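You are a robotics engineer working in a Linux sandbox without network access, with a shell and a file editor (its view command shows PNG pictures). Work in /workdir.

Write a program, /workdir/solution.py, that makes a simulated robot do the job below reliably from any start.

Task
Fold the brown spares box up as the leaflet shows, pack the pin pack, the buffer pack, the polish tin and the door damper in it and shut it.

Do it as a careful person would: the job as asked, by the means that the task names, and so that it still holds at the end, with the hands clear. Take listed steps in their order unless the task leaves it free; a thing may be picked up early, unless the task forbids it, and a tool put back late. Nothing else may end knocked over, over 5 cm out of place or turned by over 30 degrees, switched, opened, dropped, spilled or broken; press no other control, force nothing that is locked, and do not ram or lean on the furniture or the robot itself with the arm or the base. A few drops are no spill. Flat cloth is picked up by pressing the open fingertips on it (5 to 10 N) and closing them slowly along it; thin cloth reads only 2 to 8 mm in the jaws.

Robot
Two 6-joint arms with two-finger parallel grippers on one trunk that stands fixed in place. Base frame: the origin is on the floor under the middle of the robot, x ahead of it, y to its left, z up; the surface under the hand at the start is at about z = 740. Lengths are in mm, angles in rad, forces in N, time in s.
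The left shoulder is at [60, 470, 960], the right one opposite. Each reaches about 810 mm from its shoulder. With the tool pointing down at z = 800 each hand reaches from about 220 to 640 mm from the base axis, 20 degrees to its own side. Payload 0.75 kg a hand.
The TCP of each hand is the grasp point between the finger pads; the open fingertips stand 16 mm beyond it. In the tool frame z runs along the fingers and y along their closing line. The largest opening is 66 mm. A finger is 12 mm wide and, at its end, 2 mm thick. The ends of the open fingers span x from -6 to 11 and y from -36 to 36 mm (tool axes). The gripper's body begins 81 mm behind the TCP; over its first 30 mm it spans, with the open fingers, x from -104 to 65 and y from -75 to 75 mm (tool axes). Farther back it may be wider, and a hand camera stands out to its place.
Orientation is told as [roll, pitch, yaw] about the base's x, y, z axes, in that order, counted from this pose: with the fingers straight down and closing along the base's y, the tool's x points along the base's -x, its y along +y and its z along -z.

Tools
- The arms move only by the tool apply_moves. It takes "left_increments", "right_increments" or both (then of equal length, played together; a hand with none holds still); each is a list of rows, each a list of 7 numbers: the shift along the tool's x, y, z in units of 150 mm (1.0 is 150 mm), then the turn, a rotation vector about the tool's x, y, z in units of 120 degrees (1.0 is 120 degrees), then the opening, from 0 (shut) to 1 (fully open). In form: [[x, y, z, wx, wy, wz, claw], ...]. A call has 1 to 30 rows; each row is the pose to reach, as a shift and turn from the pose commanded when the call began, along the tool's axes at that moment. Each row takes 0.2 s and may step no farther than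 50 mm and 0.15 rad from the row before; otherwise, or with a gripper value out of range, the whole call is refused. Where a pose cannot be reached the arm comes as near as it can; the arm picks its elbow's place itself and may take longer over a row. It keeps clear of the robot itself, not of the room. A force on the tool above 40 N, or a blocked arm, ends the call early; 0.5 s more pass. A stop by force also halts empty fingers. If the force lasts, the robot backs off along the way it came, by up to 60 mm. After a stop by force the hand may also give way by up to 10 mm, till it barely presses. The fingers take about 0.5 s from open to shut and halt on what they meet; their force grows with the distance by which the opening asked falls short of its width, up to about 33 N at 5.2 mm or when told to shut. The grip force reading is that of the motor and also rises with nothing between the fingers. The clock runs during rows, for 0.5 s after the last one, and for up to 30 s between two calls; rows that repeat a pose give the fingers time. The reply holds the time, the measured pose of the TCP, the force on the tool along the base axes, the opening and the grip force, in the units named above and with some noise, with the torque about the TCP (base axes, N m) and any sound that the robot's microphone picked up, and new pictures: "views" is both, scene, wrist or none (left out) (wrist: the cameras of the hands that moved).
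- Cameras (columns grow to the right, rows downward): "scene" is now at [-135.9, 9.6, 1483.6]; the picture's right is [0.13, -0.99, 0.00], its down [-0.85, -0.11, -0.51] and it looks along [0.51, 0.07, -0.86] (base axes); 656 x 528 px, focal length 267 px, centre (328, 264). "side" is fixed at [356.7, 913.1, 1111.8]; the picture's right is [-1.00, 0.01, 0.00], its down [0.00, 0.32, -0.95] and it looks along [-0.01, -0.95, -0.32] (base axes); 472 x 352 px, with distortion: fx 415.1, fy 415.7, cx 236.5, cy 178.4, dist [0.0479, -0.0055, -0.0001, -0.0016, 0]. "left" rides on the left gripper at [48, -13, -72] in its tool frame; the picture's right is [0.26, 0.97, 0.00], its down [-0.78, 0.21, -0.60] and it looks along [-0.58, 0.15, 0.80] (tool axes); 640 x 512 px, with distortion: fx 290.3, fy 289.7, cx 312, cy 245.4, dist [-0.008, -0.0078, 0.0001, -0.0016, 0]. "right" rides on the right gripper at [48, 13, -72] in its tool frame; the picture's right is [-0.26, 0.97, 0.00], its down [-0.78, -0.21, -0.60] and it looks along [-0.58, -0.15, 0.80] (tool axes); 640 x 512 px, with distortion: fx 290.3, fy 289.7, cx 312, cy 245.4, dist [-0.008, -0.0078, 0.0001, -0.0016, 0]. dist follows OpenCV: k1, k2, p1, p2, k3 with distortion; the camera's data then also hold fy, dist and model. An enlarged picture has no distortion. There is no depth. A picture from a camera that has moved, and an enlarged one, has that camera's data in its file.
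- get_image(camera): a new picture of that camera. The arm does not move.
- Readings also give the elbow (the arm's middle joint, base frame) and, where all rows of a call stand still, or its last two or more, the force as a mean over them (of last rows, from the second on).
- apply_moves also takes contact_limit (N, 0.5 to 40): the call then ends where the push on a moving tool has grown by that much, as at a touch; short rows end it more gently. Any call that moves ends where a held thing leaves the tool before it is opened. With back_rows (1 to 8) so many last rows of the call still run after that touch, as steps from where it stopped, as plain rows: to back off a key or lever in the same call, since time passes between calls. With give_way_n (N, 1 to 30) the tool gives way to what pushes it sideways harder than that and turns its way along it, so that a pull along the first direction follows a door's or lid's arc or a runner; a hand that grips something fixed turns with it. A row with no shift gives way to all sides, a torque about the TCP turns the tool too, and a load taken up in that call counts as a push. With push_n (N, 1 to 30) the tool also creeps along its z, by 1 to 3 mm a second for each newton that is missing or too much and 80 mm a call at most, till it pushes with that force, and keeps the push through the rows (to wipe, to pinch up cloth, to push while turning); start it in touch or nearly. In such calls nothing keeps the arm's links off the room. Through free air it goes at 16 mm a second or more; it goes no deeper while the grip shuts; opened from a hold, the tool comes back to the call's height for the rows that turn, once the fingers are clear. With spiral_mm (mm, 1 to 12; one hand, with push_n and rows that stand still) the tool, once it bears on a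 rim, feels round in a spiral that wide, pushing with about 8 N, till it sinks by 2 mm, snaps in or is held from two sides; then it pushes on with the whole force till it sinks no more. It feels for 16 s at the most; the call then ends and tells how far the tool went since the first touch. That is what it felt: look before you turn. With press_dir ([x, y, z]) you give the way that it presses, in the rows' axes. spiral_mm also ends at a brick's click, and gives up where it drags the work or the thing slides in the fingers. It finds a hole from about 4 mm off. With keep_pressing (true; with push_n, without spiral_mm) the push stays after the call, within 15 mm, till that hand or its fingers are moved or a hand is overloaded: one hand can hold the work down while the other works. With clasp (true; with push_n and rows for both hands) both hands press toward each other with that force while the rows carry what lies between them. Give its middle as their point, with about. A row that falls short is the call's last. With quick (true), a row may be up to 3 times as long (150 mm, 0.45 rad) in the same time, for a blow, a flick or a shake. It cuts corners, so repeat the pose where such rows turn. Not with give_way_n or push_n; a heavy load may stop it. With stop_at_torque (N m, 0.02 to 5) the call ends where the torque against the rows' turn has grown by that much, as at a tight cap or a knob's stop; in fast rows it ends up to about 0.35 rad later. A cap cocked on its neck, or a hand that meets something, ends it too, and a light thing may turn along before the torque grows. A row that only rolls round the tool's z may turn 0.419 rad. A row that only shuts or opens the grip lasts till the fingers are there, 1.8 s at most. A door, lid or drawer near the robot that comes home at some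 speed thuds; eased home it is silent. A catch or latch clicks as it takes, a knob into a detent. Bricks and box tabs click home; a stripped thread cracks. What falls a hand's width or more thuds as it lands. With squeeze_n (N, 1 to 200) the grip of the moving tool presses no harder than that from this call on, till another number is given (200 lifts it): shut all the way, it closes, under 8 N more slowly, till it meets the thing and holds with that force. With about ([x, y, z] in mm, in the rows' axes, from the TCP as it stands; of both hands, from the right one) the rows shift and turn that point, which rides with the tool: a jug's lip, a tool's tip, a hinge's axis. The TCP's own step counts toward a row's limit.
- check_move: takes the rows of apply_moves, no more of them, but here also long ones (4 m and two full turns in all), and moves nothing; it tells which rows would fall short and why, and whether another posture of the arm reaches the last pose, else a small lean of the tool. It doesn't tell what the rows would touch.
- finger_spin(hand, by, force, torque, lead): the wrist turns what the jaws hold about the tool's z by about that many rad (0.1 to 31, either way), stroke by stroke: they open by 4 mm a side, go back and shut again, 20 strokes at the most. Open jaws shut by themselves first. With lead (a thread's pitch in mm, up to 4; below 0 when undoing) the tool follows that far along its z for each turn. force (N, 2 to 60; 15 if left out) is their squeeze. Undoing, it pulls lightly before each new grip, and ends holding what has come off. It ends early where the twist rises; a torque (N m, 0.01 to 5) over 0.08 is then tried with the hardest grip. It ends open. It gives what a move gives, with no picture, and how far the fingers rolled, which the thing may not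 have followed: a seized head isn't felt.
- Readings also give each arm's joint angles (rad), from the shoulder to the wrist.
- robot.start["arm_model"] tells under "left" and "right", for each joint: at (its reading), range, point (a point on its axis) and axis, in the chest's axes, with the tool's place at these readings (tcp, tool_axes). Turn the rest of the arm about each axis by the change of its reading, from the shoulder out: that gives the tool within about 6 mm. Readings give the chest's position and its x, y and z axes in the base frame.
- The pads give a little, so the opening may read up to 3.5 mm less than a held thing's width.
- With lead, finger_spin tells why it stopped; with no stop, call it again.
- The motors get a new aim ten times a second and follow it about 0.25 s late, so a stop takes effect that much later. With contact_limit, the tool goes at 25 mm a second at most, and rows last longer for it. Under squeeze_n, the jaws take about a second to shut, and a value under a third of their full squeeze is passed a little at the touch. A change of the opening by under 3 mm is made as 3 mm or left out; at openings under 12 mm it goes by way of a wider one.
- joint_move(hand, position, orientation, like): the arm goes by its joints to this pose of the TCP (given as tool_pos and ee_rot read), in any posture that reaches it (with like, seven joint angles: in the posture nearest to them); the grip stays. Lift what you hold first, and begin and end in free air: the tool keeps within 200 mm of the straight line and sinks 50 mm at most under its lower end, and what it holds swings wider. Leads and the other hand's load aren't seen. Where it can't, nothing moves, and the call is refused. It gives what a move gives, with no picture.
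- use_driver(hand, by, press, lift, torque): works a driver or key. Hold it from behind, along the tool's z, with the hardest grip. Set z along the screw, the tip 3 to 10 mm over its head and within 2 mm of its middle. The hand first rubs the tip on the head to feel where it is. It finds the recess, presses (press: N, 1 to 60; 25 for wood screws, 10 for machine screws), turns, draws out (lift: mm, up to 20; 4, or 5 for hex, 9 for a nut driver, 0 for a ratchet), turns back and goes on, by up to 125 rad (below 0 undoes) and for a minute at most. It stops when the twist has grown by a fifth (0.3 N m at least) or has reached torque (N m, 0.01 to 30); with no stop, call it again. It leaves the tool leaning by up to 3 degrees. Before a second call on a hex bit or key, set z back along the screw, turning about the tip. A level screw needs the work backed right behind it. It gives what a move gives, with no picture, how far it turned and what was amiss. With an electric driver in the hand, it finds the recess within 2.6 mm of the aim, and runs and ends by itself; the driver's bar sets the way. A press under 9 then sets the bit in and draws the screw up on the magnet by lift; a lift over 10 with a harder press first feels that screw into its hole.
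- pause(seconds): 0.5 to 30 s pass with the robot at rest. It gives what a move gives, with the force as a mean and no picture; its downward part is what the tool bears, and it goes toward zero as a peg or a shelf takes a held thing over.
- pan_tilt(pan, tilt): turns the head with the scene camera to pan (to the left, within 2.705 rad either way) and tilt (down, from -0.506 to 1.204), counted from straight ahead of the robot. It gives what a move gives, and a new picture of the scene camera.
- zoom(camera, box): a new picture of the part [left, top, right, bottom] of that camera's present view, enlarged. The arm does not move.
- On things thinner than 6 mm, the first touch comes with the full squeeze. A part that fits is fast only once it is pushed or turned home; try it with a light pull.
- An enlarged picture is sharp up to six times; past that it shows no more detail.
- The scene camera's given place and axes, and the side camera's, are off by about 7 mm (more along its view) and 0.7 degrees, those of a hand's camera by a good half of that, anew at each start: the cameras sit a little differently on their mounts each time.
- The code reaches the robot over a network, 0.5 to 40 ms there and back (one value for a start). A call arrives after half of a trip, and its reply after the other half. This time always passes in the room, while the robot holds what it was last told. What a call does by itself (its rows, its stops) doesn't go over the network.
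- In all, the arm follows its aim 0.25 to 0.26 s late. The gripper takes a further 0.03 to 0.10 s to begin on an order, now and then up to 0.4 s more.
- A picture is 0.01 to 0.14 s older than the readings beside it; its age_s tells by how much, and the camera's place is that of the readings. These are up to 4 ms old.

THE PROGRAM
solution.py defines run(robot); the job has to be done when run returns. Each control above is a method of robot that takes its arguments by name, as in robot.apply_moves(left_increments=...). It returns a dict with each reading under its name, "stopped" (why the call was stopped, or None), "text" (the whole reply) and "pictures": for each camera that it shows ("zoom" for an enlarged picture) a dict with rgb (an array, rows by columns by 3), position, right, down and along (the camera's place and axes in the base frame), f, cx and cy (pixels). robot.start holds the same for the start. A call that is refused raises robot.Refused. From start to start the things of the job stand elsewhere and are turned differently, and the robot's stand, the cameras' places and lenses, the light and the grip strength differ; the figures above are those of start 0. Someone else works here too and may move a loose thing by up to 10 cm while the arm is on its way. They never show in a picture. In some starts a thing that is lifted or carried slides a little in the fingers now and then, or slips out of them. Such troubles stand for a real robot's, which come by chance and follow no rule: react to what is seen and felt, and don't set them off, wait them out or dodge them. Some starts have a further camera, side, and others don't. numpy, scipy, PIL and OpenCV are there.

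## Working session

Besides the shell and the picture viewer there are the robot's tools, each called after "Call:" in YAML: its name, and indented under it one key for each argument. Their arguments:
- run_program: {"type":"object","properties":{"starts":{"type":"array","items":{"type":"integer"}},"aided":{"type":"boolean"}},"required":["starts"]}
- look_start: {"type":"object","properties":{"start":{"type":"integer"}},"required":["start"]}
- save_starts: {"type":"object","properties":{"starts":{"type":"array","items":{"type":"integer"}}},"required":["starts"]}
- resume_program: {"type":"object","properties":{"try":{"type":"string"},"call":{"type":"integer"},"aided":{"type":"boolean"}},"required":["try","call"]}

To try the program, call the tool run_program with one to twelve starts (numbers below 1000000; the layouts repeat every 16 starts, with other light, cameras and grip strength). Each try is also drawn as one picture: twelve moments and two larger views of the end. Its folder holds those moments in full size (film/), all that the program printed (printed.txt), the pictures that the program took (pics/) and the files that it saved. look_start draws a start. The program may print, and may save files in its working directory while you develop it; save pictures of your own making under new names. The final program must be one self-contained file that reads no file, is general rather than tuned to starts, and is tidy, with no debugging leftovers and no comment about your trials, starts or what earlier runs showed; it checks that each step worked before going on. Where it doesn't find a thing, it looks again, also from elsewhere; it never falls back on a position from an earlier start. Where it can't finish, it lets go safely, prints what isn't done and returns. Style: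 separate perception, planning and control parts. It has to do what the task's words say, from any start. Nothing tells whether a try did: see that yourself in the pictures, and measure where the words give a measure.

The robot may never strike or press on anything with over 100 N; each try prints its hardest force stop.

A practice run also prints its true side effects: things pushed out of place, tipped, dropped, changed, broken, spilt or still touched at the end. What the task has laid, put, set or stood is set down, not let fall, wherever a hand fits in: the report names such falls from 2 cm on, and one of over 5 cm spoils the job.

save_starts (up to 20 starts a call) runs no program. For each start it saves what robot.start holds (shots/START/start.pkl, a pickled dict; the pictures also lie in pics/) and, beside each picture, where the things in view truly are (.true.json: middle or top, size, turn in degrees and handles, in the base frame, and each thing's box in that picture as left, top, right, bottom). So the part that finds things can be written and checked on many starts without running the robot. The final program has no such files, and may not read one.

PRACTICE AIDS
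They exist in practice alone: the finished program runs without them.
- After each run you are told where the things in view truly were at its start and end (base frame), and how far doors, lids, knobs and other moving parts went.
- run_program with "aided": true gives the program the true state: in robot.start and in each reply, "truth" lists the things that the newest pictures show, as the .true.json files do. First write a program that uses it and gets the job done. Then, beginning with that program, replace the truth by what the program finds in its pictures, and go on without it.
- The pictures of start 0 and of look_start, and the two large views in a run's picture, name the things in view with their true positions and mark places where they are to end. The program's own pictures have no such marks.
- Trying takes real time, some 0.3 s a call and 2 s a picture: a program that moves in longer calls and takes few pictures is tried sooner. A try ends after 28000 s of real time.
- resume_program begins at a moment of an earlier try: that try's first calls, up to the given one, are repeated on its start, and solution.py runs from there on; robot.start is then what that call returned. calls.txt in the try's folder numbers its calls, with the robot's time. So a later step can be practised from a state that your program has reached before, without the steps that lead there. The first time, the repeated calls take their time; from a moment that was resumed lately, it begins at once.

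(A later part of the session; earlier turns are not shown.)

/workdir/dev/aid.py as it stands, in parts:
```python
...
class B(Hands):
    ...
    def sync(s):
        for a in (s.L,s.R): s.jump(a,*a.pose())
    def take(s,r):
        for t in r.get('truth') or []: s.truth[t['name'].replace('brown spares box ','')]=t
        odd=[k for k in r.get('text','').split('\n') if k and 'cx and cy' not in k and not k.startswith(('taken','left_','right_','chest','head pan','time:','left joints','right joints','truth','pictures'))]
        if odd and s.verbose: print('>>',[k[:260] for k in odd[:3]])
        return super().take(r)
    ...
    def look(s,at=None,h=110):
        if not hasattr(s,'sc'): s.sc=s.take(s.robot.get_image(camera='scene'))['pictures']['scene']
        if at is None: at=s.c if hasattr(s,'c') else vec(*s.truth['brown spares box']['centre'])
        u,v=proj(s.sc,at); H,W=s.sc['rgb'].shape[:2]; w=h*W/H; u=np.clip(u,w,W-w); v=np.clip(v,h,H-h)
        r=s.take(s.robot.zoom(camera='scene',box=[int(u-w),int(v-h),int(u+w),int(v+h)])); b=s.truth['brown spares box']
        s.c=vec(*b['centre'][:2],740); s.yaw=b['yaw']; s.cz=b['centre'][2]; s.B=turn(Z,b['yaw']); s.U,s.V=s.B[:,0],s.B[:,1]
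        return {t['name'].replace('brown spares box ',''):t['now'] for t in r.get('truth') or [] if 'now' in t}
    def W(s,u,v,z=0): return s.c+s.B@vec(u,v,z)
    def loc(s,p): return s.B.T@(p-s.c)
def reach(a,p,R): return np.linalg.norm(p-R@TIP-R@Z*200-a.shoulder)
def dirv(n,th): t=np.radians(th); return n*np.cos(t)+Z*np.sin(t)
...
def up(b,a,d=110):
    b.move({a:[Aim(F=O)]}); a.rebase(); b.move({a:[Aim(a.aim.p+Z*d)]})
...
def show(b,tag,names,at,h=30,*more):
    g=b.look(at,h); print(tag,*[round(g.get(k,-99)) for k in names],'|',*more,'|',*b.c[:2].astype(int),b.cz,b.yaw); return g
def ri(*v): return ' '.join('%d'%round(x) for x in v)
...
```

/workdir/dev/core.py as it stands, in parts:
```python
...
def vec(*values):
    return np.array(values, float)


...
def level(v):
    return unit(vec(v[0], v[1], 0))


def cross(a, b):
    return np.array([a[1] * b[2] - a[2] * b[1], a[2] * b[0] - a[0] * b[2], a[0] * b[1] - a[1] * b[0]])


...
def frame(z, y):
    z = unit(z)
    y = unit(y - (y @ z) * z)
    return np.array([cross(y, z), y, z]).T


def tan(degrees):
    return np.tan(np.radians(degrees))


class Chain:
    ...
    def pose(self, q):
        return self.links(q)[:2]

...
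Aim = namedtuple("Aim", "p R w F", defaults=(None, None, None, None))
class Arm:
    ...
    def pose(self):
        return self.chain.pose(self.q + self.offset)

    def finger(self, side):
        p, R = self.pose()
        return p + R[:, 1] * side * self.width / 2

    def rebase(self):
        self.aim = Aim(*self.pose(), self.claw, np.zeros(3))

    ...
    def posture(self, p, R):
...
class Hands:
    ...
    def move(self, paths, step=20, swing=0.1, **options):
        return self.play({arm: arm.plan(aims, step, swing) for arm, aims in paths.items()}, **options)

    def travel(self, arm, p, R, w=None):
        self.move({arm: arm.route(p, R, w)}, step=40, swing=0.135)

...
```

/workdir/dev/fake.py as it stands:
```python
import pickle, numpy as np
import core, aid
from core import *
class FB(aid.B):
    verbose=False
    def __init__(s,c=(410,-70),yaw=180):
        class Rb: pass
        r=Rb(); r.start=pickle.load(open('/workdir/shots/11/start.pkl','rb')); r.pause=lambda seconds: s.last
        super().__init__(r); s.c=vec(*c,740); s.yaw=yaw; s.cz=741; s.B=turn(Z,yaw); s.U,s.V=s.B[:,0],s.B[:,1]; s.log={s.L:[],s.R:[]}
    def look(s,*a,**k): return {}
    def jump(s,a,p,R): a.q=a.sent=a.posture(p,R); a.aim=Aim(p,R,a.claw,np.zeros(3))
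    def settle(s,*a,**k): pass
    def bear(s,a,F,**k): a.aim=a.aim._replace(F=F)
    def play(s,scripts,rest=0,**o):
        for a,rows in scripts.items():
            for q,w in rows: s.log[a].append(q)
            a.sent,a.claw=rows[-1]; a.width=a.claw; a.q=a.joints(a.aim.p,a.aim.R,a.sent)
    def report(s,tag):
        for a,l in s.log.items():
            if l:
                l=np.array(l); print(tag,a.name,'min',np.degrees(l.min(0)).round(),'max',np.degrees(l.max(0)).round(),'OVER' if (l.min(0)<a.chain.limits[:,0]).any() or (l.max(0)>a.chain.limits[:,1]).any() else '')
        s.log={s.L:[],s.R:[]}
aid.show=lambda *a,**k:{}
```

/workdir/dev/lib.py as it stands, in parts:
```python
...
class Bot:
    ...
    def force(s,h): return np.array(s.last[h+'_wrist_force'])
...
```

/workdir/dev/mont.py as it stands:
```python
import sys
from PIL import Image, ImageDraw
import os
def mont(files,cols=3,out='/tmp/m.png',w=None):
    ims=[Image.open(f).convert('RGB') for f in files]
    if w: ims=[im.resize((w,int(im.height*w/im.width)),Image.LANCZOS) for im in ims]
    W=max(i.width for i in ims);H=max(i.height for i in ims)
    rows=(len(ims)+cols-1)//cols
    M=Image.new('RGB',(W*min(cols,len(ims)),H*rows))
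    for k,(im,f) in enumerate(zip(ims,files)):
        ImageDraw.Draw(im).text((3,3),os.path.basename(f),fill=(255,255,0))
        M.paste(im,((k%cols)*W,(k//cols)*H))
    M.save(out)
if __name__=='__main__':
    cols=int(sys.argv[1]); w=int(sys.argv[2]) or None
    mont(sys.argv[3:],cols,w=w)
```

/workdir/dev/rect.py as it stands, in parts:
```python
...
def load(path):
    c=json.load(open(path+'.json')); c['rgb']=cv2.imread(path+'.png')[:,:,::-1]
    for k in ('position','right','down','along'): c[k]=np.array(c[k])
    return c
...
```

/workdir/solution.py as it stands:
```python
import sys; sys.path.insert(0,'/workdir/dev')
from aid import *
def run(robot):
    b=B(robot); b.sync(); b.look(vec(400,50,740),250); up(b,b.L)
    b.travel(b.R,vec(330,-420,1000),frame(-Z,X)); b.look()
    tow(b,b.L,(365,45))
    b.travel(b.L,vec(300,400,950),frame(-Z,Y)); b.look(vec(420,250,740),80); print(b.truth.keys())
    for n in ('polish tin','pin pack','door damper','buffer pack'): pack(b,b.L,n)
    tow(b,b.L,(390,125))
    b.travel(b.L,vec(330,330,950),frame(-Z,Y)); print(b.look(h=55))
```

```bash
cd /workdir; tail -3 runs/038_start11/calls.txt; ls runs/038_start11 runs/038_start11/pics | head -60; cat runs/027_start11/solution.py; cat runs/037_start11/solution.py; cat runs/033_start11/solution.py; cat dev/model.py
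```

```text
452 601.2 s zoom
453 602.9 s apply_moves
454 602.9 s zoom
runs/038_start11:
calls.txt
film
film.png
pics
printed.txt
solution.py

runs/038_start11/pics:
398_scene.json
398_scene.png
399_zoom.json
399_zoom.png
403_zoom.json
403_zoom.png
419_zoom.json
419_zoom.png
422_zoom.json
422_zoom.png
442_zoom.json
442_zoom.png
463_zoom.json
463_zoom.png
478_zoom.json
478_zoom.png
496_zoom.json
496_zoom.png
505_zoom.json
505_zoom.png
508_zoom.json
508_zoom.png
import sys; sys.path.insert(0,'/workdir/dev')
from aid import *
def run(robot):
    b=B(robot); b.sync(); b.look()
    b.travel(b.R,vec(400,-300,900),frame(-Z,X))
    hold(b,b.L,b.W(40,-15,1.3),F=18)
    crease(b,b.R,b.L,'left side',b.W(-96.5,0),-b.U,51,X,T=7,top=140)
    up(b,b.L); b.look()
    shift(b,(405,-70),180,{b.L:(0,-150),b.R:(0,170)})
    hold(b,b.L,b.W(-35,-20,1.3),F=18,d=-Y)
    crease(b,b.R,b.L,'right side',b.W(96.5,0),b.U,51,X,T=7,top=140)
    up(b,b.L); b.look()
import sys; sys.path.insert(0,'/workdir/dev')
from aid import *
def run(robot):
    b=B(robot); b.sync(); b.look()
    seat(b,b.L); b.look()
    hold(b,b.L,b.W(30,-35,1.3),F=16,tmin=5,d=b.V,flip=-1); b.look()
    back(b,b.R,b.L); b.move({b.R:[Aim(b.R.aim.p+Z*50)]})
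    try: tongs(b,b.R,'wing',1)
    except Blocked: pass
    b.travel(b.R,vec(380,-400,1000),frame(-Z,X)); up(b,b.L)
    b.travel(b.L,vec(380,200,900),frame(-Z,Y)); print(b.look(h=55))
import sys; sys.path.insert(0,'/workdir/dev')
from aid import *
def run(robot):
    b=B(robot); b.sync(); b.look()
    hold(b,b.R,b.W(0,52,1.3),F=18,d=b.V*-1,tmin=42)
    path=((16,95,23,60,(5,-2)),(30,86,23,60,(4,-4)),(38,74,20,66,(2,-5)),(40,62,16,66,(0,-6)),(40,50,12,66,(-2,-7)),(38,39,8,56,(-3,-7)),(34,29,4,46,(-4,-6)),(28,19,0,36,(-3,-3)),(26,12,0,34,(0,0)),(26,5,0,34,(0,0)))
    try: front(b,b.L,b.R,path)
    except Blocked: pass
    up(b,b.L)
    b.travel(b.L,vec(380,200,900),frame(-Z,Y))
    up(b,b.R); b.travel(b.R,vec(380,-300,900),frame(-Z,X)); print(b.look(h=45))
import numpy as np, cv2
from kin import axrot, rv
from scipy.spatial.transform import Rotation as Rot
T=2.7
def mirror(pts): return [(-u,v) for u,v in pts]
def flip(pts): return [(u,-v) for u,v in pts]
EAR=[(99.6,78.6),(145.6,78.6),(145.6,118.3),(135.6,137.3),(99.6,137.3)]
SIDE=[(96.5,-78.6),(147.4,-78.6),(147.4,78.6),(96.5,78.6)]
WING=[(92.3,138.8),(99.8,140.4),(108.7,146),(117.8,155.8),(126.7,169.2),(135,186.2),(135,263),(92.3,279)]
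def sym(pts): return pts+mirror(pts)[::-1]
PANELS={ # name: parent, hinge point, outward dir, polygon
 'base':(None,None,None,sym([(96.5,-81.5),(96.5,81.6)])),
 'right side':('base',(96.5,0),(1,0),SIDE),
 'left side':('base',(-96.5,0),(-1,0),mirror(SIDE)),
 'right back ear':('right side',(0,78.2),(0,1),EAR),
 'left back ear':('left side',(0,78.2),(0,1),mirror(EAR)),
 'right front ear':('right side',(0,-78.2),(0,-1),flip(EAR)),
 'left front ear':('left side',(0,-78.2),(0,-1),flip(mirror(EAR))),
 'front wall':('base',(0,-81.5),(0,-1),sym([(97.5,-132.6),(97.5,-81.5)])),
 'wall top':('front wall',(0,-132.6),(0,-1),sym([(93.5,-139.2),(93.5,-132.6)])),
 'inner wall':('wall top',(0,-139.2),(0,-1),sym([(35.5,-188.5),(37.5,-191.5),(68.5,-191.5),(70.5,-188.5),(90.5,-188.5),(93.5,-139.2)])),
 'back wall':('base',(0,81.6),(0,1),sym([(96.3,81.6),(96.3,132.6)])),
 'lid':('back wall',(0,132.6),(0,1),sym([(92.3,132.6),(92.3,285.4)])),
 'right lid wing':('lid',(92.3,0),(1,0),WING),
 'left lid wing':('lid',(-92.3,0),(-1,0),mirror(WING)),
 'lid flap':('lid',(0,285.4),(0,1),sym([(87.5,285.4),(76,328)])),
}
SLOT=[(35,-77.5),(71,-77.5),(71,-73),(35,-73)]
def flat_mask(s=4):
    m=np.zeros((int(560*s),int(320*s)),np.uint8)
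    f=lambda P:np.round(((np.array(P)+[160,210])*s-0.5)*16).astype(np.int32)
    for n,(_,_,_,P) in PANELS.items(): cv2.fillPoly(m,[f(P)],255,shift=4)
    for P in (SLOT,mirror(SLOT)): cv2.fillPoly(m,[f(P)],0,shift=4)
    return m
def flat_samples(step=4):
    m=flat_mask(); out=[]
    polys=[(n,P,1) for n,(_,_,_,P) in PANELS.items()]+[('slotr',SLOT,-1),('slotl',mirror(SLOT),-1)]
    for n,P,sg in polys:
        P=np.array(P,float); area=np.sum(P[:,0]*np.roll(P[:,1],-1)-P[:,1]*np.roll(P[:,0],-1))
        for k,(a,b) in enumerate(zip(P,np.roll(P,-1,0))):
            L=np.linalg.norm(b-a); t=(b-a)/L; nn=np.array([t[1],-t[0]])*np.sign(area)*sg
            if L<6: continue
            for d in np.linspace(2.5,L-2.5,max(1,int(L/step))):
                p=a+t*d
                free=0
                for o in (1,2,3,4,6,9,14,20,30,45):
                    q=((p+nn*o+[160,210])*4).astype(int)
                    if 0<=q[0]<m.shape[1] and 0<=q[1]<m.shape[0] and m[q[1],q[0]]: break
                    free=o
                if free>=1: out.append((*p,*nn,free,n,k))
    return np.array([o[:5] for o in out],float),[o[5:] for o in out]
def project(cam,Pc):
    x=Pc[...,0]/Pc[...,2];y=Pc[...,1]/Pc[...,2]
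    d=cam.get('dist')
    if d is not None:
        r2=np.minimum(x*x+y*y,3); k=1+d[0]*r2+d[1]*r2*r2
        x,y=x*k+2*d[2]*x*y+d[3]*(r2+2*x*x), y*k+d[2]*(r2+2*y*y)+2*d[3]*x*y
    return np.stack([cam['cx']+cam['f']*x,cam['cy']+cam.get('fy',cam['f'])*y],-1)
def campose(cam): return Rot.from_matrix(np.array([cam['right'],cam['down'],cam['along']]).T).as_matrix(),np.array(cam['position'])
def sample(img,q):
    q=(q-0.5).astype(np.float32)
    return cv2.remap(img,q[...,0],q[...,1],cv2.INTER_LINEAR,borderMode=cv2.BORDER_CONSTANT,borderValue=np.nan)
def feature(cam):
    im=cv2.GaussianBlur(cam['rgb'].astype(np.float32),(0,0),0.7)
    f=im[...,0]-im[...,2]
    dark=(im.max(2)<60).astype(np.uint8)
    dark=cv2.dilate(cv2.morphologyEx(dark,cv2.MORPH_OPEN,np.ones((11,11),np.uint8)),np.ones((9,9),np.uint8))
    f[dark>0]=np.nan
    return f
S,SN=flat_samples()
def fit_flat(cam,R,t,ranges=(40,30,20,12,8,5,4,3,3)):
    """R,t: box frame -> camera frame"""
    f=feature(cam); P=np.c_[S[:,:2],np.full(len(S),T)]; N=np.c_[S[:,2:4],np.zeros(len(S))]
    for rg in ranges:
        Pc=P@R.T+t; q=project(cam,Pc); tn=project(cam,(P+np.c_[-N[:,1],N[:,0],N[:,2]])@R.T+t)-q; nn=project(cam,(P+N)@R.T+t)-q
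        n=np.c_[tn[:,1],-tn[:,0]]/np.linalg.norm(tn,axis=1)[:,None]; sc=np.sum(n*nn,1); n*=np.sign(sc)[:,None]
        o=np.arange(-rg-2,rg+2.01,0.5); prof=sample(f,q[:,None]+n[:,None]*o[None,:,None])
        g=np.nan_to_num(prof[:,:-4]-prof[:,4:]); oo=o[2:-2]
        k=np.argmax(g[:,1:-1]*(1-0.3*np.abs(oo[1:-1])/rg),1)+1; i=np.arange(len(k)); a,b,c=g[i,k-1],g[i,k],g[i,k+1]
        d=oo[k]+0.25*np.clip((a-c)/np.minimum(a-2*b+c,-1e-3),-2,2)
        ok=(b>14)&(Pc[:,2]>30)&(S[:,4]*np.abs(sc)>(rg if rg>8 else 4))&(a>0)&(c>0)
        tgt=np.sum(q*n,1)+d
        for it in range(4):
            Pc=P@R.T+t; q=project(cam,Pc); r=tgt-np.sum(q*n,1)
            Jp=np.stack([np.sum((project(cam,Pc+e*0.01)-q)*n,1)*100 for e in np.eye(3)],1)
            c0=np.array([0,0,100.]); J=np.c_[Jp,np.cross(Pc-c0,Jp)]
            w=ok/(1+(r/(rg/4))**2)**(1 if it==0 else 2)
            H=J.T@(J*w[:,None]); x=np.linalg.solve(H+np.diag([1,1,1,1e4,1e4,1e4])*rg*0.02,J.T@(w*r))
            Q=Rot.from_rotvec(x[3:]).as_matrix(); R=Q@R; t=Q@(t-c0)+c0+x[:3]
    good=ok&(np.abs(r)<1.5)
    return R,t,dict(r=r/np.abs(sc),good=good,ok=ok,q=q,H=H,rms=np.sqrt(np.mean(r[good]**2)),sc=sc)
```

View /workdir/start0/pics/000_scene.png

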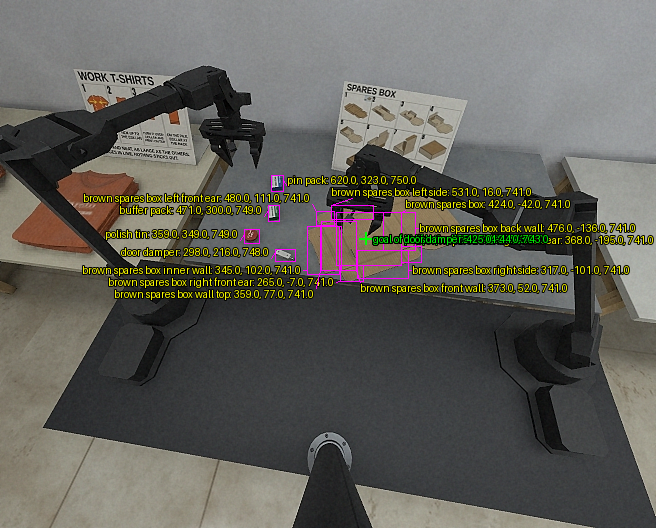

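View /workdir/runs/038_start11/pics/508_zoom.png

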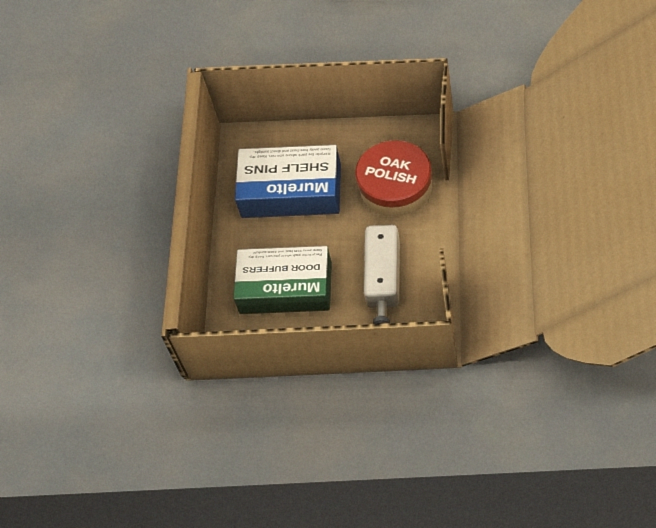

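```bash
cd /workdir; ls runs/002_start0/pics runs/003_start0/pics; cat shots/11/pics/*scene.true.json | head -c 5000
```

```text
runs/002_start0/pics:
000_left.json
000_left.png
000_right.json
000_right.png
000_scene.json
000_scene.png
000_side.json
000_side.png
003_scene.json
003_scene.png
004_zoom.json
004_zoom.png
005_zoom.json
005_zoom.png
006_zoom.json
006_zoom.png
007_zoom.json
007_zoom.png
008_zoom.json
008_zoom.png
009_zoom.json
009_zoom.png

runs/003_start0/pics:
000_left.json
000_left.png
000_right.json
000_right.png
000_scene.json
000_scene.png
000_side.json
000_side.png
003_side.json
003_side.png
004_zoom.json
004_zoom.png
007_zoom.json
007_zoom.png
008_left.json
008_left.png
009_zoom.json
009_zoom.png
011_zoom.json
011_zoom.png
012_scene.json
012_scene.png
013_zoom.json
013_zoom.png
014_zoom.json
014_zoom.png
015_zoom.json
015_zoom.png
016_zoom.json
016_zoom.png
017_zoom.json
017_zoom.png
{"time_s": 0.0, "things": [{"name": "brown spares box", "centre": [359.0, 10.0, 741.0], "size": [193.0, 163.0, 3.0], "yaw": 178.0, "tilt": 0, "foot_top_z": [740.0, 743.0], "box": [284, 213, 342, 270]}, {"name": "pin pack", "centre": [294.0, 256.0, 750.0], "size": [62.0, 40.0, 20.0], "yaw": 78.0, "tilt": 0, "foot_top_z": [740.0, 760.0], "box": [212, 252, 240, 270]}, {"name": "brown spares box inside", "top": [359.0, 9.0, 743.0], "size": [166.0, 126.0], "yaw": 178.0}, {"name": "buffer pack", "centre": [474.0, 258.0, 749.0], "size": [55.0, 36.0, 18.0], "yaw": 151.0, "tilt": 0, "foot_top_z": [740.0, 758.0], "box": [221, 201, 242, 221]}, {"name": "polish tin", "centre": [575.0, 207.0, 749.0], "size": [47.0, 47.0, 19.0], "yaw": -77.0, "tilt": 0, "foot_top_z": [740.0, 759.0], "box": [242, 179, 258, 193]}, {"name": "door damper", "centre": [378.0, 284.0, 748.0], "size": [69.0, 20.0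, 17.0], "yaw": -62.0, "tilt": 0, "foot_top_z": [740.0, 757.0], "box": [207, 231, 231, 245]}, {"name": "brown spares box back wall", "centre": [356.0, -97.0, 741.0], "moves": "turns", "axis": [-1.0, 0.03, 0.0], "pivot": [357.0, -71.0, 741.0], "now": -0.0, "shut_open": [90.0, 0.0], "box": [339, 213, 361, 268]}, {"name": "brown spares box right side", "centre": [237.0, 14.0, 741.0], "moves": "turns", "axis": [0.03, 1.0, 0.0], "pivot": [262.0, 13.0, 741.0], "now": 0.0, "shut_open": [90.0, 0.0], "box": [284, 268, 341, 283]}, {"name": "brown spares box front wall", "centre": [362.0, 118.0, 741.0], "moves": "turns", "axis": [1.0, -0.03, 0.0], "pivot": [361.0, 92.0, 741.0], "now": -0.0, "shut_open": [90.0, 0.0], "box": [265, 214, 286, 270]}, {"name": "brown spares box left side", "centre": [481.0, 7.0, 741.0], "moves": "turns", "axis": [-0.03, -1.0, 0.0], "pivot": [455.0, 8.0, 741.0], "now": 0.0, "shut_open": [90.0, 0.0], "box": [287, 201, 338, 214]}, {"name": "brown spares box right back ear", "centre": [234.0, -93.0, 741.0], "handles": [[237.0, -115.0, 741.0]], "moves": "turns", "axis": [-1.0, 0.03, 0.0], "pivot": [234.0, -64.0, 741.0], "now": 0.0, "shut_open": [90.0, 0.0], "box": [341, 268, 363, 280]}, {"name": "brown spares box wall top", "centre": [363.0, 146.0, 741.0], "moves": "turns", "axis": [1.0, -0.03, 0.0], "pivot": [363.0, 143.0, 741.0], "now": -0.0, "shut_open": [90.0, 0.0], "box": [263, 215, 270, 269]}, {"name": "brown spares box left back ear", "centre": [478.0, -100.0, 741.0], "handles": [[467.0, -121.0, 741.0]], "moves": "turns", "axis": [-1.0, 0.03, 0.0], "pivot": [479.0, -71.0, 741.0], "now": 0.0, "shut_open": [90.0, 0.0], "box": [337, 201, 356, 213]}, {"name": "brown spares box right front ear", "centre": [240.0, 121.0, 741.0], "handles": [[245.0, 144.0, 741.0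]], "moves": "turns", "axis": [1.0, -0.03, 0.0], "pivot": [238.0, 92.0, 741.0], "now": -0.0, "shut_open": [90.0, 0.0], "box": [262, 270, 285, 284]}, {"name": "brown spares box left front ear", "centre": [484.0, 114.0, 741.0], "handles": [[474.0, 137.0, 741.0]], "moves": "turns", "axis": [1.0, -0.03, 0.0], "pivot": [484.0, 85.0, 741.0], "now": -0.0, "shut_open": [90.0, 0.0], "box": [268, 202, 288, 214]}, {"name": "brown spares box inner wall", "centre": [363.0, 175.0, 741.0], "handles": [[364.0, 192.0, 741.0]], "moves": "turns", "axis": [1.0, -0.03, 0.0], "pivot": [363.0, 150.0, 741.0], "now": -0.0, "shut_open": [90.0, 0.0], "box": [245, 215, 268, 269]}]}
```

```bash
cd /workdir; python3 dev/mont.py 3 440 runs/002_start0/pics/00[4-9]_zoom.png; python3 -c "
import json;d=json.load(open('shots/11/pics/000_scene.true.json'))
for t in d['things'][14:]: print(t)"; sed -n 1,30p runs/038_start11/printed.txt | cut -c1-400
```

```text
{'name': 'brown spares box left front ear', 'centre': [484.0, 114.0, 741.0], 'handles': [[474.0, 137.0, 741.0]], 'moves': 'turns', 'axis': [1.0, -0.03, 0.0], 'pivot': [484.0, 85.0, 741.0], 'now': -0.0, 'shut_open': [90.0, 0.0], 'box': [268, 202, 288, 214]}
{'name': 'brown spares box inner wall', 'centre': [363.0, 175.0, 741.0], 'handles': [[364.0, 192.0, 741.0]], 'moves': 'turns', 'axis': [1.0, -0.03, 0.0], 'pivot': [363.0, 150.0, 741.0], 'now': -0.0, 'shut_open': [90.0, 0.0], 'box': [245, 215, 268, 269]}
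towed 0 8.6 [365.  45. 740.] 180.0
dict_keys(['brown spares box', 'pin pack', 'inside', 'buffer pack', 'polish tin', 'door damper', 'inner wall', 'front wall', 'wall top', 'right side', 'lid flap', 'right back ear', 'left side', 'back wall', 'left back ear', 'lid', 'right lid wing', 'left lid wing'])
polish tin tilt 0 w 46.2 46.4 grip 8.2 [-6.8  7.5  7.8] at [-37.  42.  12.] -106.0 0
pin pack tilt 0 w 39.2 39.2 grip 9.0 [-0.9  0.6  6.3] at [-38. -25.  13.] 90.0 0
door damper tilt 0 w 19.6 19.4 grip 9.0 [-0.6  0.6  8. ] at [37. 34. 11.] 180.0 0
buffer pack tilt 0 w 35.2 35.2 grip 8.4 [-3.2  5.3  8.5] at [ 36. -25.  12.] 90.0 0
towed 0 8.4 [391. 127. 740.] -180.0
{'wall top': 83.9, 'front wall': 89.5, 'inner wall': 95.3, 'right side': 88.9, 'left side': 88.9, 'lid flap': 1.4, 'right back ear': 95.1, 'left back ear': 93.5, 'back wall': 28.4, 'right lid wing': 0.1}
```

View /tmp/m.png

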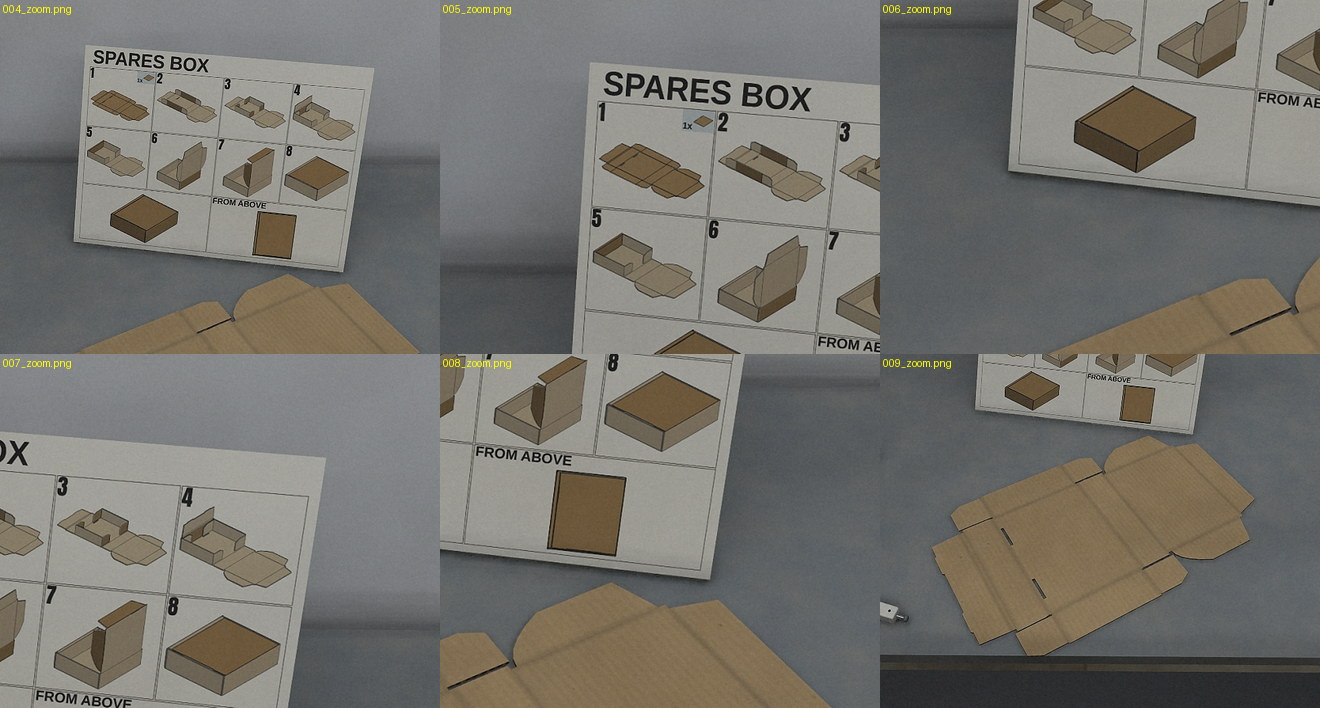

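```bash
cd /workdir; cat >> dev/aid.py <<'EOF'
def lidpt(b,u,v,bb,bl,z=1.35):
    return b.W(u,81.6,1.35)+51*dirv(b.V,bb)+(v-132.6)*dirv(b.V,bb+bl)+z*dirv(b.V,bb+bl+90)
def flatten(b,a,u,v,R,F=18):
    g=b.look(h=45); bb,bl=b.truth['back wall']['now'],b.truth['lid']['now']; print('lid',bb,bl)
    s=lidpt(b,u,v,bb,bl,25); b.travel(a,vec(*s[:2],max(s[2]+20,850)),R,0); b.move({a:[Aim(s,w=0)]}); b.settle(a,within=2)
    b.move({a:[Aim(lidpt(b,u,v,bb*f,bl*f,0)) for f in (1,.8,.6,.4,.2)]+[Aim(b.W(u,v,10))]},step=8); b.settle(a,within=2)
    b.move({a:[Aim(b.W(u,v,1.3)),Aim(F=-Z*4)]},step=4,rest=2); b.bear(a,-Z*F)
    print('held',b.loc(a.pose()[0]),b.look(h=45).get('back wall'),b.c,b.cz,b.yaw,b.truth['brown spares box']['tilt'])
def crease2(b,a,h,name,Hh,n,L,ysign,P=16,lean=6,late=6,lat=0,T=6,top=170,wait=6):
    t=cross(Z,n); y=n*np.sign(n@ysign); so=np.sign(y@n); t=t*np.sign(t@(Hh-a.shoulder))
    ori=lambda lat,lean=lean: frame(-Z-n*tan(lean)+t*tan(lat),y)
    while reach(a,Hh+n*(L-25),ori(lat))>582: lat+=1
    def at(d,z,w=66,F=O,lean=lean):
        R=ori(lat,lean); return Aim(Hh+n*d+Z*z-R[:,1]*so*w/2,R,w,F)
    def ang(tag):
        p=a.finger(so)-Hh; show(b,tag,(name,'lid','back wall'),Hh,30,ri(p@n,p[2]),'F',ri(a.force@n,a.force[2]),'h',ri(*h.force))
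    F0=h.aim.F
    def arc(r,th,w=66,f=0):
        x=np.radians(th); return at(r*np.cos(x),r*np.sin(x),w,dirv(n,th+90)*f,np.interp(th,(80,125),(lean,late)))
    s=at(L+5,110); b.travel(a,s.p,s.R); b.move({a:[at(L+5,12)]})
    for k in range(2):
        b.settle(a)
        b.move({a:[at(L+5,-1.5),Aim(F=-Z*3)]},step=4,rest=2); b.bear(a,-Z*5,tries=2); z0=a.aim.p[2]-at(0,0).p[2]
        b.move({a:[at(L,z0,F=-Z*5),Aim(F=-Z*4-n*P)],h:[Aim(F=F0+n*P*.3),Aim(F=F0+n*P*.6)]},step=3,rest=2)
        L1=(a.finger(so)-Hh)@n
        if k==0:
            b.move({a:[at(L1-L+L*np.cos(np.radians(th)),z0+L*np.sin(np.radians(th)),F=-n*P+Z*fz) for th,fz in ((0,1),(8,2),(16,1),(24,0),(32,-1))]},step=3); ang('first')
            b.move({a:[Aim(F=O)],h:[Aim(F=F0)]}); a.rebase()
            b.move({a:[Aim(a.aim.p+Z*8),at(L+9,L*.7),at(L+5,12)]},step=10); ang('off')
    b.move({a:[at(L1-L+L*d,z0+L*z,F=-n*P*f) for d,z,f in ((1,0,1),(.95,.25,.9),(.83,.5,.8),(.62,.68,.6),(.35,.8,.45))]},step=3); ang('60')
    r=L-8; f=T*L/r
    b.move({a:[arc(r,90,f=f),arc(r,112,50,f=f)],h:[Aim(F=F0+n*f*.6)]},step=5)
    def now(): p=a.finger(so)-Hh; return np.degrees(np.arctan2(p[2],p@n))%360+1
    for i in range(8):
        th=now()
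        if th>top-3 or np.linalg.norm(a.force)>27: break
        th2=min(top,th+20)
        if i and th<last+8: f=min(f+4,22)
        last=th
        b.move({a:[arc(r,th2,30,f)],h:[Aim(F=F0+n*min(12,f*.7*np.sin(np.radians(th))))]},step=5,rest=2)
    ang('top %.0f'%f)
    b.take(b.robot.pause(seconds=wait))
    b.move({a:[arc(r,th,30) for th in (150,125,100,80,60) if th<top],h:[Aim(F=F0)]},step=6)
    up(b,a); ang('end')
EOF
cat > solution.py <<'EOF'
import sys; sys.path.insert(0,'/workdir/dev')
from aid import *
def run(robot):
    b=B(robot); b.sync(); b.look(); L,R=b.L,b.R
    d=level(b.W(45,200)-L.shoulder)
    flatten(b,L,45,200,frame(d*tan(27)-Z,-d))
    crease2(b,R,L,'lid flap',b.W(-45,285.4),b.V,42.6,Y,lean=8,late=20,top=165)
    crease2(b,R,L,'left lid wing',b.W(-92.3,225),-b.U,42.7,X,top=168)
    b.travel(R,vec(330,-350,950),frame(-Z,X))
    up(b,L); print(b.look(h=55))
    flatten(b,L,-40,205,frame(-Y*tan(30)-Z,-Y))
    crease2(b,R,L,'right lid wing',b.W(92.3,225),b.U,42.7,X,top=168)
    b.travel(R,vec(330,-350,950),frame(-Z,X))
    up(b,L); b.travel(L,vec(330,330,950),frame(-Z,Y)); print(b.look(h=55))
EOF
cat > /tmp/t.py <<'EOF'
import sys; sys.path.insert(0,'/workdir/dev')
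from fake import *
from aid import *
import aid
b=FB((391,127)); L,R=b.L,b.R
b.truth={'back wall':{'now':28},'lid':{'now':12},'brown spares box':{'tilt':0}}
b.jump(L,vec(330,330,950),frame(-Z,Y)); b.jump(R,vec(330,-420,1000),frame(-Z,X))
d=level(b.W(45,200)-L.shoulder)
for Rr in (frame(d*tan(27)-Z,-d),frame(d*tan(27)-Z,d)): print(reach(L,b.W(45,200),Rr),np.degrees(L.posture(b.W(45,200),Rr)),Rr[:,0])
for Rr in (frame(-Y*tan(30)-Z,-Y),frame(-Y*tan(30)-Z,Y),frame(-Y*tan(30)-Z,X)): print(reach(L,b.W(-40,205),Rr),np.degrees(L.posture(b.W(-40,205),Rr)),Rr[:,0])
flatten(b,L,45,200,frame(d*tan(27)-Z,-d)); b.report('f')
crease2(b,R,L,'lid flap',b.W(-45,285.4),b.V,42.6,Y,lean=8,late=20,top=165); b.report('flap')
crease2(b,R,L,'left lid wing',b.W(-92.3,225),-b.U,42.7,X,top=168); b.report('w')
crease2(b,R,L,'left lid wing',b.W(92.3,225),b.U,42.7,X,top=168); b.report('w')
EOF
python3 /tmp/t.py
```

```text
516.3910718970772 [61.5 51.1 73.6  0.3 29.3 92.3] [-0.9 -0.5  0. ]
516.391071897077 [ 62.   51.   73.6  -0.3  29.3 -86.7] [0.9 0.5 0. ]
575.1920945426206 [  49.5   64.3   47.2   25.9   48.6 -141.3] [ 1.  0. -0.]
577.76634171984 [49.2 65.1 45.5 25.7 49.5 38.8] [-1.  0.  0.]
577.7441244265686 [ 49.5  65.   45.6  25.5  49.5 -50.8] [ 0.   0.9 -0.5]
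lid 28 12
held [ 45.  200.    1.3] None [391. 127. 740.] 741 180 0
f left min [32. -4. 73. -1. 29. 38.] max [ 62.  51. 114.   2.  67.  93.] 
flap left min [62. 51. 73.  0. 29. 93.] max [63. 51. 73.  1. 29. 93.] 
flap right min [ 12. -14.  82.   2.  42.  19.] max [ 40.  42. 114.  26.  79.  96.] 
w left min [60. 51. 73. -0. 29. 93.] max [62. 51. 73.  0. 29. 93.] 
w right min [36. 27. 37.  8. 63. 34.] max [ 41.  63.  82.  11.  91. 128.] 
w left min [62. 51. 73.  0. 29. 93.] max [63. 52. 73.  1. 30. 93.] 
w right min [ 40.  17.  51.  -9.  41. 130.] max [ 62.  42. 103.   7.  85. 158.] 
```

```bash
cd /workdir; sed -i 's/frame(d\*tan(27)-Z,-d)/frame(d*tan(27)-Z,d)/; s/frame(-Y\*tan(30)-Z,-Y)/frame(-Y*tan(32)-Z,Y)/' solution.py; cat solution.py
```

```text
import sys; sys.path.insert(0,'/workdir/dev')
from aid import *
def run(robot):
    b=B(robot); b.sync(); b.look(); L,R=b.L,b.R
    d=level(b.W(45,200)-L.shoulder)
    flatten(b,L,45,200,frame(d*tan(27)-Z,d))
    crease2(b,R,L,'lid flap',b.W(-45,285.4),b.V,42.6,Y,lean=8,late=20,top=165)
    crease2(b,R,L,'left lid wing',b.W(-92.3,225),-b.U,42.7,X,top=168)
    b.travel(R,vec(330,-350,950),frame(-Z,X))
    up(b,L); print(b.look(h=55))
    flatten(b,L,-40,205,frame(-Y*tan(32)-Z,Y))
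    crease2(b,R,L,'right lid wing',b.W(92.3,225),b.U,42.7,X,top=168)
    b.travel(R,vec(330,-350,950),frame(-Z,X))
    up(b,L); b.travel(L,vec(330,330,950),frame(-Z,Y)); print(b.look(h=55))
```

Call:
resume_program:
  try: "038_start11"
  call: 454
  aided: true

```text
start 11: the program crashed; ended at 604 s after 5 calls; force stops 0; side effects: none; picture: runs/039_start11/film.png
truly, at the start (base frame, mm): brown spares box middle [359.0, 10.0, 741.0], turned 178.0 degrees; pin pack middle [294.0, 256.0, 750.0], turned 78.0 degrees; brown spares box inside top [359.0, 9.0, 743.0], turned 178.0 degrees; buffer pack middle [474.0, 258.0, 749.0], turned 151.0 degrees; polish tin middle [575.0, 207.0, 749.0], turned -77.0 degrees; door damper middle [378.0, 284.0, 748.0], turned -62.0 degrees; brown spares box back wall middle [356.0, -97.0, 741.0], turned to -0.0 degrees (shut 90.0, open 0.0); brown spares box right side middle [237.0, 14.0, 741.0], turned to 0.0 degrees (shut 90.0, open 0.0); brown spares box front wall middle [362.0, 118.0, 741.0], turned to -0.0 degrees (shut 90.0, open 0.0); brown spares box left side middle [481.0, 7.0, 741.0], turned to 0.0 degrees (shut 90.0, open 0.0); brown spares box right back ear middle [234.0, -93.0, 741.0], turned to 0.0 degrees (shut 90.0, open 0.0); brown spares box wall top middle [363.0, 146.0, 741.0], turned to -0.0 degrees (shut 90.0, open 0.0); brown spares box left back ear middle [478.0, -100.0, 741.0], turned to 0.0 degrees (shut 90.0, open 0.0); brown spares box right front ear middle [240.0, 121.0, 741.0], turned to -0.0 degrees (shut 90.0, open 0.0); brown spares box left front ear middle [484.0, 114.0, 741.0], turned to -0.0 degrees (shut 90.0, open 0.0); brown spares box inner wall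 middle [363.0, 175.0, 741.0], turned to -0.0 degrees (shut 90.0, open 0.0)
truly, at the end (base frame, mm): brown spares box middle [390.0, 126.0, 741.0], turned 180.0 degrees; pin pack middle [427.0, 150.0, 753.0], turned 90.0 degrees; brown spares box inside top [390.0, 125.0, 743.0], turned 180.0 degrees; buffer pack middle [353.0, 153.0, 752.0], turned 90.0 degrees; polish tin middle [426.0, 84.0, 752.0], turned -106.0 degrees; door damper middle [352.0, 92.0, 751.0], turned 179.0 degrees; brown spares box wall top middle [390.0, 205.0, 793.0], turned to 83.9 degrees (shut 90.0, open 0.0); brown spares box right front ear middle [323.0, 205.0, 768.0], turned to 89.6 degrees (shut 90.0, open 0.0); brown spares box front wall middle [390.0, 208.0, 767.0], turned to 89.5 degrees (shut 90.0, open 0.0); brown spares box inner wall middle [390.0, 201.0, 768.0], turned to 95.3 degrees (shut 90.0, open 0.0); brown spares box right side middle [293.0, 127.0, 767.0], turned to 88.9 degrees (shut 90.0, open 0.0); brown spares box left side middle [487.0, 126.0, 767.0], turned to 88.9 degrees (shut 90.0, open 0.0); brown spares box lid flap middle [389.0, -133.0, 878.0], turned to 1.4 degrees (shut 90.0, open 0.0); brown spares box right back ear middle [321.0, 51.0, 768.0], turned to 95.1 degrees (shut 90.0, open 0.0); brown spares box left back ear middle [458.0, 50.0, 768.0], turned to 93.6 degrees (shut 90.0, open 0.0); brown spares box back wall middle [390.0, 22.0, 754.0], turned to 28.4 degrees (shut 90.0, open 0.0)
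truly, parts that move: brown spares box back wall turns from 90 (shut) to 0 (open) degrees: -0 at the start, -0 to 29.9 on the way, 28.4 at the end; brown spares box right side turns from 90 (shut) to 0 (open) degrees: 0 at the start, 0 to 88.9 on the way, 88.9 at the end; brown spares box front wall turns from 90 (shut) to 0 (open) degrees: -0 at the start, -0 to 89.7 on the way, 89.5 at the end; brown spares box left side turns from 90 (shut) to 0 (open) degrees: 0 at the start, 0 to 88.9 on the way, 88.9 at the end; brown spares box right back ear turns from 90 (shut) to 0 (open) degrees: 0 at the start, 0 to 95.2 on the way, 95.1 at the end; brown spares box wall top turns from 90 (shut) to 0 (open) degrees: -0 at the start, -0 to 85 on the way, 83.9 at the end; brown spares box left back ear turns from 90 (shut) to 0 (open) degrees: 0 at the start, 0 to 93.7 on the way, 93.6 at the end; brown spares box right front ear turns from 90 (shut) to 0 (open) degrees: -0 at the start, -0 to 89.6 on the way, 89.6 at the end
Traceback (most recent call last):
  File "solution.py", line 6, in run
    flatten(b,L,45,200,frame(d*tan(27)-Z,d))
    ~~~~~~~^^^^^^^^^^^^^^^^^^^^^^^^^^^^^^^^^
  File "/workdir/dev/aid.py", line 238, in flatten
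    g=b.look(h=45); bb,bl=b.truth['back wall']['now'],b.truth['lid']['now']; print('lid',bb,bl)
                                                      ~~~~~~~^^^^^^^
KeyError: 'lid'
```

```bash
cd /workdir; sed -i "s/g=b.look(h=45); bb,bl=b.truth\['back wall'\]\['now'\],b.truth\['lid'\]\['now'\]/g=b.look(b.W(0,200,50),40); bb,bl=g.get('back wall',15),g.get('lid',5)/" dev/aid.py; grep -n "def flatten" -A2 dev/aid.py
```

```text
237:def flatten(b,a,u,v,R,F=18):
238-    g=b.look(b.W(0,200,50),40); bb,bl=g.get('back wall',15),g.get('lid',5); print('lid',bb,bl)
239-    s=lidpt(b,u,v,bb,bl,25); b.travel(a,vec(*s[:2],max(s[2]+20,850)),R,0); b.move({a:[Aim(s,w=0)]}); b.settle(a,within=2)
```

Call:
resume_program:
  try: "038_start11"
  call: 454
  aided: true

```text
start 11: the program ran to its end; ended at 794 s after 122 calls; force stops 0; side effects: none; picture: runs/040_start11/film.png
truly, at the start (base frame, mm): brown spares box middle [359.0, 10.0, 741.0], turned 178.0 degrees; pin pack middle [294.0, 256.0, 750.0], turned 78.0 degrees; brown spares box inside top [359.0, 9.0, 743.0], turned 178.0 degrees; buffer pack middle [474.0, 258.0, 749.0], turned 151.0 degrees; polish tin middle [575.0, 207.0, 749.0], turned -77.0 degrees; door damper middle [378.0, 284.0, 748.0], turned -62.0 degrees; brown spares box back wall middle [356.0, -97.0, 741.0], turned to -0.0 degrees (shut 90.0, open 0.0); brown spares box right side middle [237.0, 14.0, 741.0], turned to 0.0 degrees (shut 90.0, open 0.0); brown spares box front wall middle [362.0, 118.0, 741.0], turned to -0.0 degrees (shut 90.0, open 0.0); brown spares box left side middle [481.0, 7.0, 741.0], turned to 0.0 degrees (shut 90.0, open 0.0); brown spares box right back ear middle [234.0, -93.0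, 741.0], turned to 0.0 degrees (shut 90.0, open 0.0); brown spares box wall top middle [363.0, 146.0, 741.0], turned to -0.0 degrees (shut 90.0, open 0.0); brown spares box left back ear middle [478.0, -100.0, 741.0], turned to 0.0 degrees (shut 90.0, open 0.0); brown spares box right front ear middle [240.0, 121.0, 741.0], turned to -0.0 degrees (shut 90.0, open 0.0); brown spares box left front ear middle [484.0, 114.0, 741.0], turned to -0.0 degrees (shut 90.0, open 0.0); brown spares box inner wall middle [363.0, 175.0, 741.0], turned to -0.0 degrees (shut 90.0, open 0.0)
truly, at the end (base frame, mm): brown spares box middle [388.0, 125.0, 741.0], turned -178.0 degrees; pin pack middle [424.0, 150.0, 753.0], turned 91.0 degrees; brown spares box inside top [388.0, 123.0, 743.0], turned -178.0 degrees; buffer pack middle [351.0, 151.0, 752.0], turned 92.0 degrees; polish tin middle [426.0, 84.0, 752.0], turned -105.0 degrees; door damper middle [351.0, 90.0, 751.0], turned -179.0 degrees; brown spares box wall top middle [386.0, 204.0, 793.0], turned to 83.9 degrees (shut 90.0, open 0.0); brown spares box right front ear middle [318.0, 202.0, 768.0], turned to 89.6 degrees (shut 90.0, open 0.0); brown spares box front wall middle [386.0, 207.0, 767.0], turned to 89.5 degrees (shut 90.0, open 0.0); brown spares box inner wall middle [386.0, 200.0, 768.0], turned to 95.2 degrees (shut 90.0, open 0.0); brown spares box lid flap middle [396.0, -154.0, 777.0], turned to 101.5 degrees (shut 90.0, open 0.0); brown spares box right side middle [291.0, 123.0, 767.0], turned to 88.9 degrees (shut 90.0, open 0.0); brown spares box left side middle [485.0, 128.0, 767.0], turned to 88.9 degrees (shut 90.0, open 0.0); brown spares box right lid wing middle [305.0, -88.0, 770.0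], turned to 99.6 degrees (shut 90.0, open 0.0); brown spares box right back ear middle [322.0, 48.0, 768.0], turned to 95.1 degrees (shut 90.0, open 0.0); brown spares box lid middle [394.0, -84.0, 750.0], turned to 3.4 degrees (shut 90.0, open 0.0)
truly, parts that move: brown spares box back wall turns from 90 (shut) to 0 (open) degrees: -0 at the start, -0 to 28.4 on the way, 1.7 at the end; brown spares box right side turns from 90 (shut) to 0 (open) degrees: 0 at the start, 0 to 88.9 on the way, 88.9 at the end; brown spares box front wall turns from 90 (shut) to 0 (open) degrees: -0 at the start, -0 to 89.5 on the way, 89.5 at the end; brown spares box left side turns from 90 (shut) to 0 (open) degrees: 0 at the start, 0 to 88.9 on the way, 88.9 at the end; brown spares box right back ear turns from 90 (shut) to 0 (open) degrees: 0 at the start, 0 to 95.1 on the way, 95.1 at the end; brown spares box wall top turns from 90 (shut) to 0 (open) degrees: -0 at the start, -0 to 83.9 on the way, 83.9 at the end; brown spares box left back ear turns from 90 (shut) to 0 (open) degrees: 0 at the start, 0 to 93.6 on the way, 93.5 at the end; brown spares box right front ear turns from 90 (shut) to 0 (open) degrees: -0 at the start, -0 to 89.6 on the way, 89.6 at the end
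lid 28.4 5
held [ 43.8 202.8   3.3] -0.0 [390. 125. 740.] 742.0 -180.0 0
first 47 0 0 | 29 26 F 9 0 h 0 10 16 | 386 125 742.0 -179.0
off 23 0 0 | 47 12 F 2 1 h 0 0 20 | 386 125 742.0 -179.0
60 97 0 0 | -4 32 F 7 -1 h 2 8 16 | 386 125 742.0 -179.0
top 7 172 0 0 | -34 5 F 6 12 h 3 -1 16 | 386 125 742.0 -179.0
end 102 0 0 | 18 139 F 1 -2 h 3 -6 16 | 386 126 742.0 -179.0
first 36 0 0 | 36 23 F 19 2 h -9 0 16 | 387 127 742.0 -179.0
off 13 0 0 | 48 10 F 1 1 h 1 1 19 | 387 127 742.0 -179.0
60 79 0 0 | 9 29 F 10 -1 h -6 -2 16 | 387 127 742.0 -179.0
top 7 172 0 0 | -38 6 F -2 19 h 2 -3 14 | 387 127 742.0 -179.0
end 102 0 0 | 16 136 F 0 -2 h 0 3 16 | 387 127 742.0 -179.0
{'lid': 3.4, 'lid flap': 101.5, 'right lid wing': 0.1, 'right back ear': 95.1, 'back wall': 1.6, 'left lid wing': 102.4, 'left back ear': 93.5, 'right side': 88.9, 'left side': 88.9, 'wall top': 83.9}
lid 1.6 3.4
held [-39.6 206.8   4.2] -0.0 [388. 126. 740.] 742.0 -179.0 0
first 36 0 0 | 33 24 F 16 3 h 12 1 20 | 388 126 742.0 -179.0
off 14 0 0 | 47 14 F 1 2 h -4 6 18 | 388 126 742.0 -179.0
60 81 0 0 | 5 33 F 6 -1 h 5 8 22 | 388 125 742.0 -178.0
top 7 172 0 0 | -34 5 F 5 10 h 3 3 19 | 388 125 742.0 -178.0
end 100 0 0 | 18 137 F 0 -3 h 1 0 20 | 388 125 742.0 -178.0
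{'wall top': 83.9, 'right front ear': 89.6, 'front wall': 89.5, 'inner wall': 95.2, 'lid flap': 101.5, 'right side': 88.9, 'left side': 88.9, 'right lid wing': 99.6, 'right back ear': 95.1, 'lid': 3.4}
```

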